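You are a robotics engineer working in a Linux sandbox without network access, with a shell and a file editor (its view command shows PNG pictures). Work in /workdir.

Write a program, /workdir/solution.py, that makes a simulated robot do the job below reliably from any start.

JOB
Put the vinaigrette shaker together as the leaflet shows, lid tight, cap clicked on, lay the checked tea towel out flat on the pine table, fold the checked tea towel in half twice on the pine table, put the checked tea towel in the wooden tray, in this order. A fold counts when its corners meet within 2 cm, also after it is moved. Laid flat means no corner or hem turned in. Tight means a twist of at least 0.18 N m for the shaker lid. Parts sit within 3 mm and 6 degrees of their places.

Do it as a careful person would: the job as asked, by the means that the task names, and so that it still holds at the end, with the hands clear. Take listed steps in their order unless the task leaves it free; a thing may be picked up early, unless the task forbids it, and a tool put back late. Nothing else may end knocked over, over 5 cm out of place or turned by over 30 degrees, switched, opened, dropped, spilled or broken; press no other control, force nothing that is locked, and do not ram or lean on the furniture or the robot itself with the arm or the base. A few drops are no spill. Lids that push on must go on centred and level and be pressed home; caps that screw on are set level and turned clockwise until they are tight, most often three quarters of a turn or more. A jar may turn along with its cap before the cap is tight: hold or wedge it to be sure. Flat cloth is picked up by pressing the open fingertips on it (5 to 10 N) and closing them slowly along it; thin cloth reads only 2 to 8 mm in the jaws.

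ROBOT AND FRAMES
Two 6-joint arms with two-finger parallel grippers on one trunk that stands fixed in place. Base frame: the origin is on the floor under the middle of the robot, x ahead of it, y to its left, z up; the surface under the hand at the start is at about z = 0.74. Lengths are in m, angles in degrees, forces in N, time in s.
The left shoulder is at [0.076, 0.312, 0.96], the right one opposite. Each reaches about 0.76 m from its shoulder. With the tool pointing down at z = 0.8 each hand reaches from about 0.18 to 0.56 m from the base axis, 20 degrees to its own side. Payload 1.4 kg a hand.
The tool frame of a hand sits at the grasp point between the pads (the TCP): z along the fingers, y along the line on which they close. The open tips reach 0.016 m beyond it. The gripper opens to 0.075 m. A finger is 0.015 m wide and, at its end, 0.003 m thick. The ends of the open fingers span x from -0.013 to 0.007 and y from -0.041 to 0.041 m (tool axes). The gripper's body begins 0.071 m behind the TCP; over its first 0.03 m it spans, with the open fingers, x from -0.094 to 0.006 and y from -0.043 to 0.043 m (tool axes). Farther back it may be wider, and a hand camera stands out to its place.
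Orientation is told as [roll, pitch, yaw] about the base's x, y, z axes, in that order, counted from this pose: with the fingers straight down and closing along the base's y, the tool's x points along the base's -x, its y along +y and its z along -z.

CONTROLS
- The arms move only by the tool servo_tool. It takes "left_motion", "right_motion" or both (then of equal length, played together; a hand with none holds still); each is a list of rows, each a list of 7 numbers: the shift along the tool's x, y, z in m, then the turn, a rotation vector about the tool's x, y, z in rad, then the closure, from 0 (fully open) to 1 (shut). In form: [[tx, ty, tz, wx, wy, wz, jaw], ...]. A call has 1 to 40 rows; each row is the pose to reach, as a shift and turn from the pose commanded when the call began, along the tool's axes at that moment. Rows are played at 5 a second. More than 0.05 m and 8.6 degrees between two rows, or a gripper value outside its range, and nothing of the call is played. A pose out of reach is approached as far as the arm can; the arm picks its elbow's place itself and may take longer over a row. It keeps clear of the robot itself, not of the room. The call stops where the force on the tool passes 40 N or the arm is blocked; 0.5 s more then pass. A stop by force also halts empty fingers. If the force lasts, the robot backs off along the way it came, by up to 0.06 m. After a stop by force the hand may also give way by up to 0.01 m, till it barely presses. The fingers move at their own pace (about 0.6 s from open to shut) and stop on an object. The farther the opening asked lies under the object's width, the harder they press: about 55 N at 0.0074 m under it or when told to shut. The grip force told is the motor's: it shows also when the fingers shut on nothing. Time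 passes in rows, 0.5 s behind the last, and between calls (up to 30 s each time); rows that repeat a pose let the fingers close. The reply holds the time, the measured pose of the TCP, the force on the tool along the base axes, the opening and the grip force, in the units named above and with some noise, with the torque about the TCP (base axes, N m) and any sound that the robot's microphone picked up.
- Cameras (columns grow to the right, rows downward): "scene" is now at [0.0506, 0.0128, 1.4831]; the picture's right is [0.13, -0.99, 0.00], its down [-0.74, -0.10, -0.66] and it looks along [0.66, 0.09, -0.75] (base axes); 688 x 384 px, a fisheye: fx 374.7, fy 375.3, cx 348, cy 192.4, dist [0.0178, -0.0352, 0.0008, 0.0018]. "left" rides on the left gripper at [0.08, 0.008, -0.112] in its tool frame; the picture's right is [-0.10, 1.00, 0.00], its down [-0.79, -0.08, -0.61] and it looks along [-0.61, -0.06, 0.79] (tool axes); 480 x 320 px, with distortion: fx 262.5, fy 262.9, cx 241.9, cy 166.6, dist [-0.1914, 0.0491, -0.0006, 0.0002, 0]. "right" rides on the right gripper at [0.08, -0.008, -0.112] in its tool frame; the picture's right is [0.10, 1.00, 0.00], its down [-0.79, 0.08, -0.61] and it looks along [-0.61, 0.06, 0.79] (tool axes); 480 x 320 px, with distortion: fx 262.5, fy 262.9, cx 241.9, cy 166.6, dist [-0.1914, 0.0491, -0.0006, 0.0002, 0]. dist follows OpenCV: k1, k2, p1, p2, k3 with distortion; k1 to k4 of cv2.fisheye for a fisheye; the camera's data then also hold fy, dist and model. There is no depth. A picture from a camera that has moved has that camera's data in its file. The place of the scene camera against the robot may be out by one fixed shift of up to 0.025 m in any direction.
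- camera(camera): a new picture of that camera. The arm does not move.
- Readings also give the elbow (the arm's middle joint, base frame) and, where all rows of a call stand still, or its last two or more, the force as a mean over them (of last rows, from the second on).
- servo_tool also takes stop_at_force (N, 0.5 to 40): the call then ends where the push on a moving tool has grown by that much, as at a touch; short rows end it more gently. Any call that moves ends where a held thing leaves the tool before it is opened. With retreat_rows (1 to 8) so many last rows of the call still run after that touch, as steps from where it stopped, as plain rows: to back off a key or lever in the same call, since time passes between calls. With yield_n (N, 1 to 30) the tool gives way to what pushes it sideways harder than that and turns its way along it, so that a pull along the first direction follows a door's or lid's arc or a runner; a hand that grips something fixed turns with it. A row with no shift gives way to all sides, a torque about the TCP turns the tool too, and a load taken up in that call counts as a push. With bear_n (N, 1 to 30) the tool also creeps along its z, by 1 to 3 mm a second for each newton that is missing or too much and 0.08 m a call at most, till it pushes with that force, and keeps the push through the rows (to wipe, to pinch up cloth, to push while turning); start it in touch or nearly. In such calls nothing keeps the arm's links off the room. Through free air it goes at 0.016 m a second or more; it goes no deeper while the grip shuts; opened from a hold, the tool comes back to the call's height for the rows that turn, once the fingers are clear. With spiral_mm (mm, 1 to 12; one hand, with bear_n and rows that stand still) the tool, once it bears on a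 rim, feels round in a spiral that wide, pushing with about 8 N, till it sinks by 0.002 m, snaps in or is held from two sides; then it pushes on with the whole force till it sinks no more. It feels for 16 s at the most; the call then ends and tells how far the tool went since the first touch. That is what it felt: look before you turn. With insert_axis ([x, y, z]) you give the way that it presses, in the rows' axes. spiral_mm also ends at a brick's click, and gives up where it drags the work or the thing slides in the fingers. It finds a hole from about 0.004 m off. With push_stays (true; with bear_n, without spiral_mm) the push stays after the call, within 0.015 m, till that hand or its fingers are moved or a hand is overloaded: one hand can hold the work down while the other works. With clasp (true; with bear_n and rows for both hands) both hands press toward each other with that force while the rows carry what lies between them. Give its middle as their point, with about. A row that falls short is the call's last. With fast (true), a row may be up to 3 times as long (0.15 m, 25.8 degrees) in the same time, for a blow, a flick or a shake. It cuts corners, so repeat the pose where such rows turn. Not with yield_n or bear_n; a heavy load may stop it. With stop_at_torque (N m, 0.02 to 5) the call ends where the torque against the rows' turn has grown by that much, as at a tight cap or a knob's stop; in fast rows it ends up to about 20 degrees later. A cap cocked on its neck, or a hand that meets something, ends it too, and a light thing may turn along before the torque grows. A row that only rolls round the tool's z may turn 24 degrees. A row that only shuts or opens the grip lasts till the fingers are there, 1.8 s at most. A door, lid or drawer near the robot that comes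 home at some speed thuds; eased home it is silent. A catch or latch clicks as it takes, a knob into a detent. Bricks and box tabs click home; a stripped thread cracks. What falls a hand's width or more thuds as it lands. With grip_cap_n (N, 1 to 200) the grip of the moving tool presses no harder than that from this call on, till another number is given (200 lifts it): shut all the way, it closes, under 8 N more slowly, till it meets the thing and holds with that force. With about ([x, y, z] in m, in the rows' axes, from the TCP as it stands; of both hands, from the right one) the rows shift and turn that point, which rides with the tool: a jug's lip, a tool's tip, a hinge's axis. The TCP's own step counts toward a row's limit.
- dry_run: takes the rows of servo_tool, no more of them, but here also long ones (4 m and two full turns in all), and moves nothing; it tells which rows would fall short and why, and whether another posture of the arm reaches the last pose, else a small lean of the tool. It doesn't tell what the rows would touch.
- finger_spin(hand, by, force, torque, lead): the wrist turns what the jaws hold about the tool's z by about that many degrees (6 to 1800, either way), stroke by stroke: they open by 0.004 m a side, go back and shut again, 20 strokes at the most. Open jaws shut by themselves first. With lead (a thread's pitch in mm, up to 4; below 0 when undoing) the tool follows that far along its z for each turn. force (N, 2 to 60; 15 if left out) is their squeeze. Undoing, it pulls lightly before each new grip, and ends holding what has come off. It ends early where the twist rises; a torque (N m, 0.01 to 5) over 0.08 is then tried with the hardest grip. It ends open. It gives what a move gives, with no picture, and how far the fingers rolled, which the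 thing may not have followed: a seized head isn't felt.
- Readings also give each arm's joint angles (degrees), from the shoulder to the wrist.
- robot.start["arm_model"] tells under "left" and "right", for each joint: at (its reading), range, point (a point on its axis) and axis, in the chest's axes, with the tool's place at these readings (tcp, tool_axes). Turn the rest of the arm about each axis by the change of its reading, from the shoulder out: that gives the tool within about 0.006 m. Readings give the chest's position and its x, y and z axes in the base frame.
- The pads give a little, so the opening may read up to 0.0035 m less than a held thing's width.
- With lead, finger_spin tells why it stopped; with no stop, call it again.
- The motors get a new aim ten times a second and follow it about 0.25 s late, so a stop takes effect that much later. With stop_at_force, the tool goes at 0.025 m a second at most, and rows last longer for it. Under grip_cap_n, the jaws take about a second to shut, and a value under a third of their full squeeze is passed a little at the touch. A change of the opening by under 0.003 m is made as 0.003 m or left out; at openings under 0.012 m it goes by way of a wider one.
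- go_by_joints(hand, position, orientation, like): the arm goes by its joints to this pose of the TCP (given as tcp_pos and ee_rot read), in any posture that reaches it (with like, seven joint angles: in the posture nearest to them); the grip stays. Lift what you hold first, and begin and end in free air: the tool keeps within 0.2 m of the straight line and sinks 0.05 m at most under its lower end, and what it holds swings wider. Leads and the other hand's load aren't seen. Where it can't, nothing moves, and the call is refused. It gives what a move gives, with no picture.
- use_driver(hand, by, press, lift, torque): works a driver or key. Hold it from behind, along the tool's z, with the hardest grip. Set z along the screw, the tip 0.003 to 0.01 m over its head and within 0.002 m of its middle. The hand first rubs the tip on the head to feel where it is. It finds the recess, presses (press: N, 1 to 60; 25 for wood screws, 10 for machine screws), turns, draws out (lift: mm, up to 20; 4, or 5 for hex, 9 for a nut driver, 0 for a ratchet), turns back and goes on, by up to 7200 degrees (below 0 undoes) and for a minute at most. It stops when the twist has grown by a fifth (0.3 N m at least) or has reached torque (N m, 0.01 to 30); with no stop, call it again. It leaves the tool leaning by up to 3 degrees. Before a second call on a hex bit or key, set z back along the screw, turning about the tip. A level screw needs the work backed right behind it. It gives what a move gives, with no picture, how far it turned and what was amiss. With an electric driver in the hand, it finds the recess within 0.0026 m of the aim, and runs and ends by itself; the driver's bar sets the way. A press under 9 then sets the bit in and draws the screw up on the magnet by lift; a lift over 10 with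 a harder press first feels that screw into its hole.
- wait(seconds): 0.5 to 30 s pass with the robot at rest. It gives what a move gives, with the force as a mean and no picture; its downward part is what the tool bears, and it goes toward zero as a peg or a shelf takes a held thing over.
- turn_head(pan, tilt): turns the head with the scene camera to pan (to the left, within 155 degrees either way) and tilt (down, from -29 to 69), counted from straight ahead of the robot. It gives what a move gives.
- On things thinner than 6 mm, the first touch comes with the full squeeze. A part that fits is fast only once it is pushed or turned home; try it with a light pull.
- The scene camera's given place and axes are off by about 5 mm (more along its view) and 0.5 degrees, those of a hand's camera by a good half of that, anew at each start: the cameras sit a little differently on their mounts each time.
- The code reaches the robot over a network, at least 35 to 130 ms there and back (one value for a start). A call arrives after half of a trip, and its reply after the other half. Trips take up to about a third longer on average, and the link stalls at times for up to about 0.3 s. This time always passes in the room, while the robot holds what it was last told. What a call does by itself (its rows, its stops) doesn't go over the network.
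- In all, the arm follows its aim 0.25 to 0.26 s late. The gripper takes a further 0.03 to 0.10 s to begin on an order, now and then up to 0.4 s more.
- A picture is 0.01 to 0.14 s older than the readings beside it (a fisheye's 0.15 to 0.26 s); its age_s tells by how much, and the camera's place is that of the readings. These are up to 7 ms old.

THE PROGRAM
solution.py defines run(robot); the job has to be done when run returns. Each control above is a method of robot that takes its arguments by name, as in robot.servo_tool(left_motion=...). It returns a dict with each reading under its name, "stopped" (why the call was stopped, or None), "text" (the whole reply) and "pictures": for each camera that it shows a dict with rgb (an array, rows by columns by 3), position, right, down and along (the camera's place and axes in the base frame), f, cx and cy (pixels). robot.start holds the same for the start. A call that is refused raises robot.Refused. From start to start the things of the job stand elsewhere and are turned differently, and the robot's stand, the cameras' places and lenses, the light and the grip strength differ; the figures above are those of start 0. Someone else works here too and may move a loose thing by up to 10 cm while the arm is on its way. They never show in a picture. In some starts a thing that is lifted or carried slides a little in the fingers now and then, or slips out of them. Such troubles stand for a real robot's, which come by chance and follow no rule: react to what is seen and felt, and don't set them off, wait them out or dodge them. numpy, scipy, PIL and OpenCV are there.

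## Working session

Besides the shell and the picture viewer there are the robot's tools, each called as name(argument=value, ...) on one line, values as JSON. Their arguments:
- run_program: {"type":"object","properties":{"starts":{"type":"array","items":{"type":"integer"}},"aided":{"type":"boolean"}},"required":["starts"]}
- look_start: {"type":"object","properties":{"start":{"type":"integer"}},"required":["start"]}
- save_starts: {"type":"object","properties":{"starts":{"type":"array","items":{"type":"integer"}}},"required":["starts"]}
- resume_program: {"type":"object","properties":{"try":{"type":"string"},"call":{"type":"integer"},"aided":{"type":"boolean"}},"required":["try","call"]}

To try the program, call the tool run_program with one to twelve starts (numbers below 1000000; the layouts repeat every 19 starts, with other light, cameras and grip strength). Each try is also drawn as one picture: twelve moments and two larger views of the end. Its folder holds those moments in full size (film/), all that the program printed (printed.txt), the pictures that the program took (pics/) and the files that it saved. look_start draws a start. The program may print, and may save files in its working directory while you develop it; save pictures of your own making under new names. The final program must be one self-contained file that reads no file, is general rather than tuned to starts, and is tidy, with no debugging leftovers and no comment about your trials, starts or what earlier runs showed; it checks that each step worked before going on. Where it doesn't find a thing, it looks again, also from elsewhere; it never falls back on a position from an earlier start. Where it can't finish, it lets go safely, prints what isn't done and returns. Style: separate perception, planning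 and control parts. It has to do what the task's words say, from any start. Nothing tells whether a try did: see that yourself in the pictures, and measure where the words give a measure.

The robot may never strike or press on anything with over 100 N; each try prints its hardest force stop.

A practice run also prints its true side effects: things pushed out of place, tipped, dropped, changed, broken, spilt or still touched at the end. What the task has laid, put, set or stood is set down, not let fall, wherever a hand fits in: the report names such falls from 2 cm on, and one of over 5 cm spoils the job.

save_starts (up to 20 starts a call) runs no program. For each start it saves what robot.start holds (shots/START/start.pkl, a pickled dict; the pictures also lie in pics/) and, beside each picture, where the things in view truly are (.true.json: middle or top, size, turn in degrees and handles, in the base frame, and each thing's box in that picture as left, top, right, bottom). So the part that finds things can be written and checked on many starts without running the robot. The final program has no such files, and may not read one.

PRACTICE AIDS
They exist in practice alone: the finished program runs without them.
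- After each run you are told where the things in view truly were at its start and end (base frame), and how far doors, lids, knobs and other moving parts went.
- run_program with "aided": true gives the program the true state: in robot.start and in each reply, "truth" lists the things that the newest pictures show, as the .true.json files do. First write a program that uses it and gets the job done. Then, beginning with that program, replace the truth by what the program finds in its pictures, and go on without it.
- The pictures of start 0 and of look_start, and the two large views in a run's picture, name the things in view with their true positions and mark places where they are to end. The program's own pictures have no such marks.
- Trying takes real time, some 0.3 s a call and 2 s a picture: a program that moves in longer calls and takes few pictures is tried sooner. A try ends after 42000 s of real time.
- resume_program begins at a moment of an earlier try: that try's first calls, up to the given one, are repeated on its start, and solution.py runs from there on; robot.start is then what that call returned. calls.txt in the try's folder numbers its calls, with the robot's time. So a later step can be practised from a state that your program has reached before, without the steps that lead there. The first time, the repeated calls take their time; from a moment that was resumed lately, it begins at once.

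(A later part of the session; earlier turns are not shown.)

View /workdir/view/a.png

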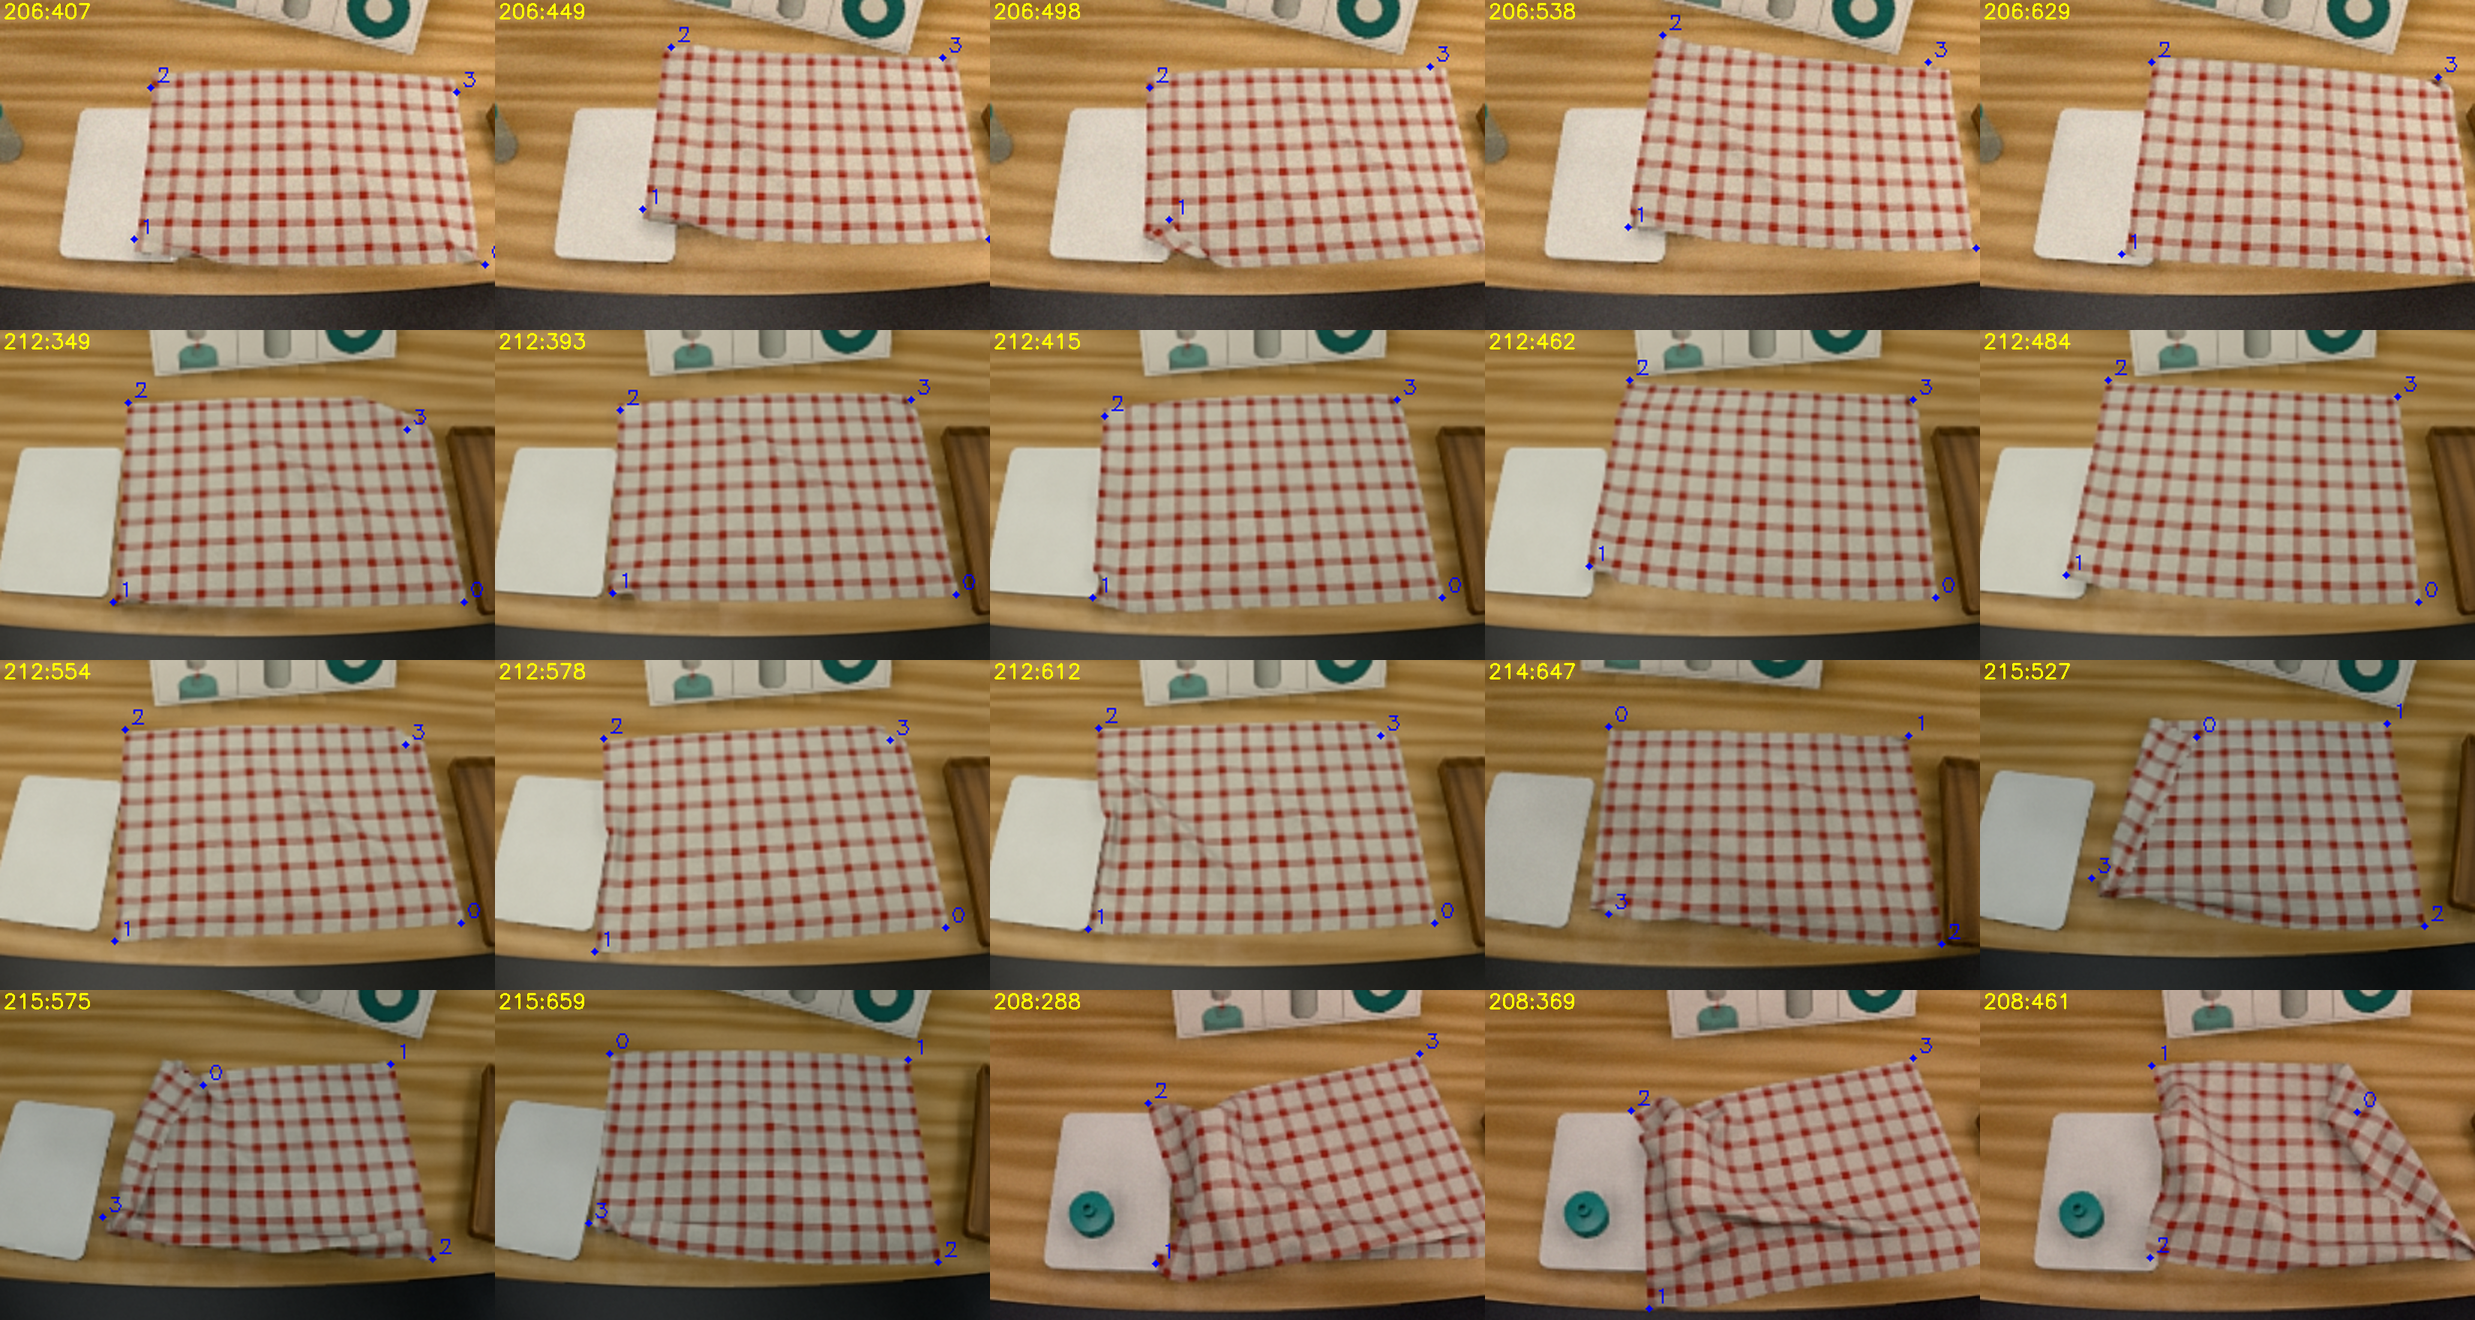

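```bash
cd /workdir/dev && for s in 206 212 214; do echo == $s; grep -h "flat?\|laid 0\|pass \|\] hem" ../runs/137_start$s/trace.txt | cut -c1-200; done; grep -n "def plan_spread" -A32 src/32_cloth_planning.py; grep -n "def laying" -A22 src/32_cloth_planning.py
```

```text
== 206
[318] laid 0 open 0.17 top 0.826 [ 0.443 -0.276  0.741] [ 0.299 -0.169  0.741] [ 0.334 -0.27   0.749] [ 0.609 -0.188  0.742]
[407] laid 0 open 0.87 top 0.763 [ 0.213 -0.354  0.748] [0.258 0.127 0.763] [0.513 0.126 0.741] [ 0.503 -0.37   0.741]
[407] flat? 100 [324, 498] [310, 483] 30 [1, 1, 1, 1] -2 229 sides [483, 256, 496, 291] diag [566, 555] open 0.87 top 0.763
[407] hem 1 False 498 489 89 [(92, {2: [-27, 6, 1]}), (90, {3: [-28, -1, 1]})]
[422] pass 1 astride 45
[449] laid 0 open 0.9 top 0.768 [ 0.25  -0.379  0.745] [0.299 0.111 0.768] [0.592 0.089 0.741] [ 0.574 -0.368  0.741]
[449] flat? 103 [324, 498] [315, 488] 27 [1, 1, 0, 1, 1] -3 261 sides [493, 295, 457, 324] diag [580, 553] open 0.9 top 0.768
[449] hem -1 False 496 486 84 [(91, {1: [-4, 0, 28]}), (94, {0: [-4, -6, 5]})]
[466] pass -1 astride 45
[498] laid 0 open 0.89 top 0.762 [ 0.232 -0.386  0.753] [0.288 0.069 0.757] [0.513 0.111 0.741] [ 0.552 -0.349  0.742]
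[498] flat? 99 [324, 499] [314, 484] 45 [1, 1, 1, 0] 2 232 sides [458, 229, 462, 322] diag [571, 495] open 0.89 top 0.762
[498] hem 1 False 500 489 92 [(98, {2: [-24, -2, 1]}), (86, {3: [0, 27, 2]})]
[511] pass 1 astride 45
[538] laid 0 open 0.89 top 0.761 [ 0.236 -0.37   0.748] [0.278 0.118 0.753] [0.618 0.087 0.741] [ 0.559 -0.356  0.746]
[538] flat? 102 [322, 498] [312, 488] 22 [1, 1, 1, 1] -5 256 sides [490, 342, 447, 323] diag [596, 551] open 0.89 top 0.761
[629] laid 0 open 0.92 top 0.763 [ 0.194 -0.373  0.749] [0.241 0.117 0.753] [0.562 0.095 0.741] [ 0.518 -0.366  0.763]
[629] flat? 102 [356, 499] [346, 491] 31 [0, 1, 1, 0] -5 208 sides [492, 322, 464, 324] diag [595, 557] open 0.92 top 0.763
[639] laid 0 open 0.9 top 0.76 [ 0.23  -0.38   0.748] [0.267 0.112 0.753] [0.582 0.096 0.741] [ 0.561 -0.361  0.76 ]
[639] flat? 103 [328, 499] [319, 488] 14 [1, 0, 1, 1] -4 251 sides [493, 316, 458, 332] diag [592, 557] open 0.9 top 0.76
== 212
[254] laid 0 open 0.15 top 0.825 [ 0.423 -0.182  0.741] [ 0.279 -0.088  0.741] [ 0.319 -0.183  0.746] [ 0.595 -0.111  0.741]
[349] laid 0 open 0.95 top 0.758 [ 0.22  -0.336  0.742] [0.223 0.156 0.756] [0.561 0.167 0.741] [ 0.511 -0.29   0.741]
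[349] flat? 111 [357, 499] [346, 496] 45 [1, 1, 1] 2 225 sides [492, 339, 460, 295] diag [608, 531] open 0.95 top 0.758
[349] hem -1 False 497 494 89 [(88, {1: [-4, 1, 16]}), (85, {0: [-2, 3, 2]})]
[365] pass -1 astride 45
[393] laid 0 open 0.95 top 0.763 [ 0.232 -0.334  0.741] [0.235 0.15  0.763] [0.545 0.171 0.741] [ 0.569 -0.314  0.747]
[393] flat? 108 [357, 500] [340, 494] 19 [1, 1, 1, 0] 2 234 sides [485, 311, 486, 338] diag [594, 572] open 0.95 top 0.763
[415] laid 0 open 0.96 top 0.756 [ 0.228 -0.318  0.741] [0.229 0.17  0.755] [0.535 0.188 0.741] [ 0.57  -0.299  0.745]
[415] flat? 113 [358, 500] [351, 495] 20 [1, 1, 1, 0] 2 225 sides [488, 307, 488, 343] diag [592, 580] open 0.96 top 0.756
[415] hem 1 False 497 492 94 [(89, {2: [-13, -6, 1]}), (109, {3: [-12, -2, 5]})]
[432] pass 1 astride 45
[462] laid 0 open 0.97 top 0.764 [ 0.227 -0.317  0.741] [0.272 0.17  0.764] [0.608 0.145 0.741] [ 0.561 -0.331  0.759]
[462] flat? 115 [357, 499] [339, 492] 17 [1, 1, 1, 0] -4 241 sides [490, 338, 479, 335] diag [599, 578] open 0.97 top 0.764
[484] laid 0 open 0.99 top 0.764 [ 0.223 -0.297  0.741] [0.259 0.195 0.764] [0.607 0.173 0.741] [ 0.574 -0.318  0.747]
[484] flat? 114 [358, 500] [349, 496] 20 [1, 1, 1, 1] -4 236 sides [494, 349, 492, 352] diag [607, 602] open 0.99 top 0.764
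[484] hem -1 False 503 504 85 [(75, {1: [-11, -9, 24]}), (91, {0: [-2, 1, 1]})]
[524] pass -1 astride 45
[554] laid 0 open 0.96 top 0.757 [ 0.234 -0.333  0.742] [0.215 0.155 0.745] [0.565 0.173 0.741] [ 0.543 -0.294  0.741]
[554] flat? 113 [357, 500] [348, 496] 30 [1, 0, 1, 1] 3 230 sides [488, 350, 468, 311] diag [605, 556] open 0.96 top 0.757
[578] laid 0 open 0.97 top 0.756 [ 0.228 -0.316  0.741] [0.199 0.174 0.746] [0.547 0.198 0.741] [ 0.552 -0.275  0.741]
[578] flat? 111 [357, 498] [347, 496] 25 [1, 0, 1, 1] 4 219 sides [491, 349, 473, 327] diag [605, 571] open 0.97 top 0.756
[588] laid 0 open 0.97 top 0.755 [ 0.228 -0.311  0.742] [0.225 0.179 0.746] [0.574 0.187 0.741] [ 0.552 -0.285  0.741]
[588] flat? 108 [357, 498] [350, 492] 29 [1, 0, 1, 1] 1 227 sides [490, 349, 473, 325] diag [606, 568] open 0.97 top 0.755
[612] laid 0 open 0.96 top 0.755 [ 0.236 -0.307  0.742] [0.229 0.18  0.746] [0.571 0.202 0.741] [ 0.56  -0.27   0.741]
[612] flat? 104 [358, 496] [344, 485] 28 [1, 0, 1, 0] 2 231 sides [487, 343, 472, 326] diag [609, 559] open 0.96 top 0.755
[711] laid 0 open 0.88 top 0.769 [ 0.57  -0.291  0.76 ] [0.555 0.178 0.769] [0.229 0.172 0.744] [ 0.283 -0.317  0.75 ]
[711] flat? 93 [327, 497] [318, 478] 20 [1, 0, 0, 1] 6 243 sides [469, 327, 492, 288] diag [575, 565] open 0.88 top 0.769
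== 214
[414] laid 0 open 0.16 top 0.824 [ 0.402 -0.084  0.741] [0.246 0.004 0.741] [ 0.295 -0.092  0.743] [ 0.57  -0.007  0.741]
[471] laid 0 open 0.43 top 0.779 [ 0.428 -0.097  0.741] [0.28  0.306 0.76 ] [0.461 0.043 0.744] [ 0.287 -0.226  0.741]
[518] laid 0 open 0.24 top 0.78 [ 0.477 -0.167  0.743] [ 0.291 -0.168  0.779] [ 0.107 -0.026  0.717] [ 0.345 -0.084  0.771]
[566] laid 0 open 0.27 top 0.781 [0.539 0.192 0.741] [ 0.544 -0.267  0.754] [ 0.378 -0.292  0.749] [ 0.44  -0.059  0.746]
[647] laid 0 open 0.93 top 0.757 [0.566 0.191 0.747] [ 0.546 -0.297  0.757] [ 0.205 -0.297  0.745] [0.258 0.161 0.741]
[647] flat? 108 [353, 500] [333, 486] 37 [1, 1, 1, 1] -1 227 sides [489, 341, 461, 310] diag [607, 541] open 0.93 top 0.757
8:def plan_spread(layout):
9-    """Where the towel is to lie, with a long hem toward the robot: off the tray, and off the board if it can be."""
10-    options, paper = [], cKDTree(WORKTOP.points(0)[layout.leaflet][:, :2])
11-    tray, board = (slab.outline(0.02)[0] for slab in (layout.tray, layout.board))
12-    for y, yaw in itertools.product(np.arange(-0.25, 0.1, 0.005), range(-6, 7, 2)):
13-        spread = Slab(vec(NEAREST_HEM + USUAL_TOWEL[0] / 2, y), yaw, USUAL_TOWEL)
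14-        wants = (3 * (0.03 - spread.distance(tray).min()), 0.025 - spread.distance(board).min(),
15-                 0.06 - paper.query(spread.outline(0.03)[0])[0].min())
16-        options.append((np.square(np.maximum(wants, 0)).sum() + (yaw / 300) ** 2 + (y / 30) ** 2, spread))
17-    return best(options)
18-
19-
20-def room_beyond(layout, spread):
21-    """How far from the middle of its place, away from the robot, the towel may hang without touching the leaflet."""
22-    paper = (WORKTOP.points(0)[layout.leaflet][:, :2] - spread.centre) @ spread.axes.T
23-    ahead = paper[abs(paper[:, 1]) < spread.size[1] / 2 + 0.02, 0]
24-    return min(ahead.min(initial=1.0) - 0.015, 0.615 - spread.centre[0])
25-
26-
27-def lane(layout):
28-    """Between which values of y the pine is bare, from the tray to the board."""
29-    return layout.tray.corners()[:, 1].max(), layout.board.corners()[:, 1].min()
30-
31-
32-def tips_at(point, axes):
33-    """The tool's pose in which the fingertips stand on a point."""
34-    return Pose(point - axes @ TIPS + UP * 0.007 * abs(axes[2, 0]), axes)
35-
36-
37-def yaw_of(pose):
38-    """The yaw that a tool would have if it were swung to point down."""
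39-    return bearing(-(rotation_between(pose.R[:, 2], -UP) @ pose.R[:, 0]))
40-
310:def laying(drop, run_in, doubt, drag=0.028):
311-    """The (distance from the end, height) stations of hands that lay out cloth which hangs `drop` below them.
312-
313-    They glide in over `run_in`, through the heights at which the hem may touch, so that the table draws it out instead
314-    of turning it under. Then they go `drag` farther than the cloth is long, so that it stays taut.
315-    """
316-    glide = [(-run_in, doubt + 0.03), (-run_in, doubt), (-min(drag, 0.1 * run_in), -doubt)]
317-    stations = [(ahead - drop, drop + height) for ahead, height in glide]
318-    for height in np.arange(drop - doubt - 0.03, 0.025, -0.025):
319-        ahead = -drag * math.sqrt(height / drop) - draping(height, 0.4 * (drop - height))
320-        stations.append((max(ahead, stations[-1][0]), height))
321-    return stations + [(0, 0.008)]
322-
323-
324-def scooping(point, yaw, gap):
325-    """The pose of a right hand that reaches under a hem which runs at the bearing `yaw`, with its lower fingertip on a point.
326-
327-    The fingers slant along the hem, which keeps the hand's camera off the robot.
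328-    """
329-    axes = tool_axes(yaw, 45, yaw + 90) @ rotation(vec(0, 18, 0))
330-    return Pose(point - axes @ (TIPS - vec(0, gap / 2 + 0.002, 0)), axes)
331-
332-
```

```bash
cd /workdir/dev && cat src/26_cloth.py
```

```text
CLOTH = Grid((0.15, 0.72), (-0.76, 0.5), 0.002)
CLOTH_LEVEL = TABLE + 0.002
CHECK = 0.04
OPEN, HALVED, QUARTERED = (0.361, 0.5), (0.363, 0.249), (0.183, 0.253)


@dataclass
class Corner:
    """A corner of the cloth's outline: its tip, its bisector and the angle between its sides.

    It is `sound` if it lies flat and the stripes run along its sides, so that it is one of the towel's own.
    """
    tip: np.ndarray
    inward: np.ndarray
    angle: float = 180
    sound: bool = False


def contour_of(mask, grid):
    """The outline of a mask, anticlockwise, with a point every millimetre."""
    contours, _ = cv2.findContours(mask.astype(np.uint8), cv2.RETR_EXTERNAL, cv2.CHAIN_APPROX_NONE)
    if not contours or cv2.contourArea(max(contours, key=len)) * grid.cell ** 2 < 4e-4:
        return np.zeros((0, 2))
    points = ndimage.gaussian_filter1d(grid.place(max(contours, key=len)[:, 0, ::-1]), 1.2, axis=0, mode="wrap")
    points = np.vstack([points, points[:1]])
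    marks = np.r_[0, np.cumsum(norm(np.diff(points, axis=0)))]
    points = np.array([np.interp(np.arange(0, marks[-1], 0.001), marks, column) for column in points.T]).T
    return points if cross2(points, np.roll(points, -1, 0)).sum() > 0 else points[::-1]


def line_through(points):
    """A point on the line that fits the points best, and its direction from first to last."""
    way = np.linalg.svd(points - points.mean(0), full_matrices=False)[2][0]
    return points.mean(0), way * np.sign(way @ (points[-1] - points[0]))


def corners_of(contour, reach=35, bluntest=130):
    """The jutting corners of a contour, judged by `reach` millimetres of each side."""
    if len(contour) < 3 * reach:
        return []
    back, ahead = (unit(np.roll(contour, shift, 0) - contour) for shift in (reach, -reach))
    angles = np.degrees(np.arctan2(cross2(ahead, back), (ahead * back).sum(1))) % 360
    corners = []
    for index in np.flatnonzero((angles == ndimage.minimum_filter1d(angles, reach + 1, mode="wrap")) & (angles < bluntest)):
        (a, u), (b, v) = (line_through(contour.take(index + way * np.arange(6, reach + 1), 0, mode="wrap"))
                          for way in (1, -1))
        tip = a + u * cross2(b - a, v) / max(cross2(u, v), 1e-6)
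        if norm(tip - contour[index]) > 0.008:
            tip, u, v = contour[index], ahead[index], back[index]
        corners.append(Corner(vec(tip, TABLE), vec(unit(u + v), 0), angle_between(u, v)))
    return corners


def checks_in(red, mask, grid):
    """The middles of the red squares in which the towel's stripes cross."""
    red = ndimage.gaussian_filter(red, 0.0028 / grid.cell)
    peaks = np.argwhere((red == ndimage.maximum_filter(red, round(0.016 / grid.cell) | 1)) & mask & (red > 0.2))
    peaks = peaks[((peaks > 0) & (peaks < np.array(red.shape) - 1)).all(1)]
    if not len(peaks):
        return np.zeros((0, 2))
    peaks = peaks[red[tuple(peaks.T)] > 0.62 * np.percentile(red[tuple(peaks.T)], 80)]
    middle = red[tuple(peaks.T)]
    sides = np.array([[red[tuple((peaks + way * step).T)] for step in np.eye(2, dtype=int)] for way in (-1, 1)])
    return grid.place(peaks + ((sides[1] - sides[0]) / np.maximum(4 * middle - 2 * sides.sum(0), 1e-6)).T)


class Weave:
    """A run of checks that belong to one unbroken piece of the cloth, grown from one of them.

    `weft` holds their places on the cloth itself and `points` those on the table.
    """

    def __init__(self, checks, seed, yaw, slack=0.007):
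        self.weft, self.points = np.zeros((0, 2)), np.zeros((0, 2))
        if not len(checks):
            return
        tree, self.axes = cKDTree(checks), np.array([heading(yaw)[:2], heading(yaw + 90)[:2]])
        taken = {(0, 0): tree.query(seed[:2])[1]}
        while len(taken) > len(self.points):
            self.weft, self.points = CHECK * np.array(list(taken)), checks[list(taken.values())]
            for cell in sorted({(i + a, j + b) for i, j in taken for a, b in ((1, 0), (-1, 0), (0, 1), (0, -1))} - set(taken)):
                miss, index = tree.query(self.place(CHECK * vec(cell)))
                if miss < slack and index not in taken.values():
                    taken[cell] = index

    def _near(self, spot):
        """The affine map from the cloth to the table that holds about a spot on the cloth."""
        offsets = self.weft - spot
        weights = 1 / (1 + (norm(offsets) / 0.05) ** 4)
        design = np.c_[offsets, np.ones(len(offsets))]
        stiff = np.diag([1, 1, 0]) * 2e-4 * weights.max()
        return np.linalg.solve(design.T * weights @ design + stiff,
                               design.T * weights @ self.points + stiff[:, :2] @ self.axes)

    def place(self, spot):
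        """Where a spot of the cloth lies on the table."""
        return self._near(spot)[2]

    def spot(self, place):
        """Which spot of the cloth lies at a place on the table."""
        spot = self.weft[np.argmin(norm(self.points - place[:2]))]
        for _ in range(2):
            local = self._near(spot)
            spot = spot + np.linalg.solve(local[:2].T, place[:2] - local[2])
        return spot


class Cloth:
    """The towel as one view shows it, taken to lie on the table."""

    def __init__(self, view, layout, grid=CLOTH):
        colours = Colours(view)
        self.grid, self.eye, self.mask = grid, view.pose.p, layout.towel(view, grid)
        self.contour = contour_of(self.mask, grid)
        self.checks = checks_in(view.from_above(colours.red, grid, CLOTH_LEVEL), self.mask, grid)
        shown = view.from_above((~colours.dark).astype(np.float32), grid) > 0.9
        shown[[0, -1]] = shown[:, [0, -1]] = False
        self.shown = grown(shown, -round(0.006 / grid.cell))
        self.corners = [replace(corner, sound=self._sound(corner)) for corner in corners_of(self.contour) if self.shows(corner.tip[None])[0]]

    def _sound(self, corner):
        near, yaw = self.checks[norm(self.checks - (corner.tip + corner.inward * 0.045)[:2]) < 0.065], bearing(corner.inward) + 45
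        return (abs(corner.angle - 92) < 25 and len(Weave(near, corner.tip + corner.inward * 0.035, yaw).points) > 3
                and abs(weave_yaw(near, yaw) - yaw) < 14)

    def run_to(self, corner):
        """The unbroken run of checks that ends at a corner."""
        return Weave(self.checks, corner.tip + corner.inward * 0.035, bearing(corner.inward) + 45)

    def shows(self, points):
        """Which of the points are in the picture and not behind a gripper."""
        return ndimage.map_coordinates(self.shown, self.grid.cells(points).T, order=0)

    def raised(self, point, z):
        """Where that which shows at a point of the table is if it has this height."""
        return point + (self.eye - point) * (z - point[2]) / (self.eye[2] - point[2])

    def corner_near(self, guess, within):
        """The corner that is most like an expected one, or None."""
        return best((norm(corner.tip - guess.tip) + angle_between(corner.inward, guess.inward) / 3000, corner)
                    for corner in self.corners
                    if norm(corner.tip - guess.tip) < within and angle_between(corner.inward, guess.inward) < 60)

    def edge_offset(self, start, along, outward, span, within=0.02):
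        """How far the outline lies outward of an expected edge, over a span of its length; or None."""
        offsets = self.contour - start[:2]
        course = unit(np.roll(self.contour, -5, 0) - np.roll(self.contour, 5, 0))
        on_edge = (abs(offsets @ along[:2] - np.mean(span)) < np.ptp(span) / 2) & (abs(offsets @ outward[:2]) < within)
        on_edge &= (cross2(outward, course) > 0.85) & self.shows(self.contour)
        return np.median(offsets[on_edge] @ outward[:2]) if on_edge.sum() > 8 else None

    def tip_toward(self, way, near=None, within=1.0):
        """The part of the outline that juts out farthest this way, or None."""
        points = self.contour if near is None else self.contour[norm(self.contour - near[:2]) < within]
        if not len(points):
            return None
        tip = vec(points[np.argmax(points @ way[:2])], TABLE)
        cells = self.grid.points(TABLE)[self.mask]
        return Corner(tip, unit(cells[norm(cells - tip) < 0.035].mean(0) - tip))

    def corner_toward(self, way, near=None, within=1.0):
        """The corner that points this way; failing that the outline's blunt tip; or None."""
        tip = self.tip_toward(way, near, within)
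        return tip and (self.corner_near(Corner(tip.tip, -way), 0.03) or tip)

    def step(self, near, yaw):
        """The outermost corners of layers whose hems run from about a point at the bearing `yaw` and to the left of that."""
        tips = [self.tip_toward(heading(yaw + way), near, 0.06) for way in (-114, -156)]
        if None in tips:
            raise Trouble("the towel is not where it was")
        return np.array([tip.tip for tip in tips])

    def own_corner(self, near, yaw, phase):
        """The corner of the top one of such layers, from its checks."""
        weave = Weave(self.checks, near + heading(yaw + 45) * 0.06, yaw)
        if len(weave.points) < 3:
            return near
        spot = weave.spot(near) + 0.006
        return vec(weave.place(spot + wrap(phase - spot, CHECK)), TABLE)

    def top(self):
        """The largest run of checks, which is that of the layer on top."""
        weaves, seeds = [Weave(self.checks[:0], None, 0)], self.checks
        while len(seeds) > 3 and len(weaves) < 9:
            seed = seeds[np.argmin(norm(seeds - seeds.mean(0)))]
            weaves.append(Weave(self.checks, seed, weave_yaw(self.checks[norm(self.checks - seed) < 0.065], 0), 0.005))
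            seeds = seeds[cKDTree(weaves[-1].points).query(seeds)[0] > 0]
        return max(weaves, key=lambda weave: len(weave.points))


def weave_yaw(checks, about):
    """The bearing of the stripes that run nearest to the bearing `about`."""
    pairs = cKDTree(checks).query_pairs(1.15 * CHECK, output_type="ndarray")
    steps = (checks[pairs[:, 1]] - checks[pairs[:, 0]]) @ (1, 1j)
    return about + wrap(np.angle((steps ** 4).sum(), deg=True) / 4 - about, 90)


class Sheet:
    """Cloth that lies as a rectangle, open or folded, measured on the weave of its top layer."""

    def __init__(self, cloth, yaw):
        if len(cloth.checks) < 9:
            raise Trouble("the towel's checks do not show")
        self.cloth, self.yaw = cloth, weave_yaw(cloth.checks, yaw)
        self.weave = Weave(cloth.checks, cloth.checks.mean(0), self.yaw)
        rim = np.array([self.weave.spot(point) for point in cloth.contour[::3]])
        low, high = np.percentile(rim, (4, 96), axis=0)
        shares = (2 * rim - low - high) / (high - low)
        low, high = np.array([[np.median(rim[side * shares[:, axis] >= abs(shares).max(1), axis]) for axis in (0, 1)]
                              for side in (-1, 1)])
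        self.middle, self.size = (low + high) / 2, high - low
        self.rim, self.phase = rim - self.middle, low % CHECK

    def at(self, along, across):
        """Where the spot lies that is so far from the middle, along the stripes of `yaw` and to their left."""
        return vec(self.weave.place(self.middle + (along, across)), TABLE)

    def half(self, axis):
        """Half of the sheet's true length along one of its axes."""
        end = np.eye(2)[axis] * self.size / 2
        return norm(self.at(*end) - self.at(*-end)) / 2

    def corner(self, along, across):
        """The corner that lies to these sides, 1 or -1, of the middle."""
        return Corner(self.at(*self.size / 2 * (along, across)), -heading(self.yaw + bearing((along, across))), 90, True)

    def sides(self):
        """How long the shorter of the two sides along each axis is."""
        tips = np.array([[self.corner(along, across).tip for across in (-1, 1)] for along in (-1, 1)])
        return vec(*(norm(np.diff(tips, axis=axis)).min() for axis in (0, 1)))

    def extents(self):
        """The outline's size along both axes, once at each end. Layers that are shifted or askew change it."""
        extents = np.zeros((2, 2))
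        for end, axis in np.ndindex(2, 2):
            inside = self.size[1 - axis] / 2 + (2 * end - 1) * self.rim[:, 1 - axis]
            edges = self.rim[(inside > 0.015) & (inside < 0.06), axis]
            extents[end, axis] = np.median(edges[edges >= edges.mean()]) - np.median(edges[edges <= edges.mean()])
        return extents

    def imbalance(self, cloth, ridge):
        """How much more of a hem lies to the left of a ridge than to its right, by the checks beside it in a close view."""
        inside, aside = rotation(-UP * self.yaw)[:2, :2] @ (cloth.checks - ridge[:2]).T
        phases = np.exp(2j * np.pi * (aside + self.middle[1]) / CHECK)
        left, right = (phases[(abs(side * aside - 0.057) < 0.023) & (abs(inside) < 0.03)].sum() for side in (1, -1))
        return np.angle(left * right) / (2 * np.pi) * CHECK if left and right else 0.0

    def raggedness(self):
        """How far the outline falls short of the rectangle at most, at a side or at a corner."""
        corners = np.array(list(itertools.product((-0.5, 0.5), repeat=2))) * self.size
        return max(-(abs(self.rim) - self.size / 2).max(1).min(), cKDTree(self.rim).query(corners)[0].max())

    def seen_again(self, spot, cloth):
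        """Where a spot, counted from the middle, lies in a closer view of the cloth; None if that view differs."""
        if len(cloth.checks) < 4:
            return None
        misses, matches = cKDTree(cloth.checks).query(self.weave.points)
        anchor = np.argmin(norm(self.weave.points - self.at(*spot)[:2]) + 2 * misses)
        weave = Weave(cloth.checks, cloth.checks[matches[anchor]], self.yaw)
        if len(weave.points) < 4 or misses[anchor] > 0.024:
            return None
        return vec(weave.place(self.middle + spot - self.weave.weft[anchor]), TABLE)


def find_mouth(view, guess, yaw):
    """Where a ruck opens in a hem that runs at the bearing `yaw`, seen from outside the hem; None if it does not open."""
    along, across = heading(yaw), heading(yaw + 90)
    places, depths, colours = np.arange(-0.034, 0.034, 0.001), np.arange(-0.02, 0.03, 0.0005), Colours(view)
    pixels = view.project(guess + places[:, None, None] * along + depths[:, None] * across)
    edge = depths[np.argmax((sample(colours.cloth, pixels) > 0.45) | (sample(colours.red, pixels) > 0.25), axis=1)]
    hem = np.linspace(np.median(edge[:5]), np.median(edge[-5:]), len(edge))
    depth = ndimage.median_filter(edge - hem, 3)
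    notch = np.maximum(depth - depth.max() + 0.0025, 0)
    trace("mouth", mm(depth)[::2], mm(hem.mean()), mm(np.average(places, weights=notch))); keep("mouth", guess, yaw)  #DBG
    return guess + along * np.average(places, weights=notch) + across * np.average(hem, weights=notch) if depth.max() > 0.003 else None


def patch(point, reach=0.1):
    return Grid((point[0] - reach, point[0] + reach), (point[1] - reach, point[1] + reach), 0.001)
```

```bash
cd /workdir/dev && cat q.py; python3 q.py 4 1.0 137_start206:407-640:h; cp ../view/a.png ../view/b.png; sed -i 's/\[120:340,190:520\],(660,440)/[120:340,220:550],(660,440)/' w3.py; python3 w3.py 3 1.3 137_206:407,449,498,538,629,639
```

```text
"""q.py cols scale RUN:from-to[:kinds] ..."""
from env import *
from v9 import mark
ims=[]
for a in sys.argv[3:]:
    r,rg,*k=a.split(':'); L=load_log(r); lo,hi=map(int,rg.split('-'))
    for v in L['views']:
        if lo<=v.call<=hi and (not k or ('s' if v.fisheye else 'h') in k[0]):
            im=mark(v); im=cv2.resize(im[60:380,110:590],(480,320)) if v.fisheye else im.copy()
            cv2.putText(im,f"{r[9:]}:{v.call}",(4,20),0,0.7,(255,255,0),2); ims.append(im)
print(len(ims)); show(ims[:36],int(sys.argv[1]),float(sys.argv[2]))
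18
```

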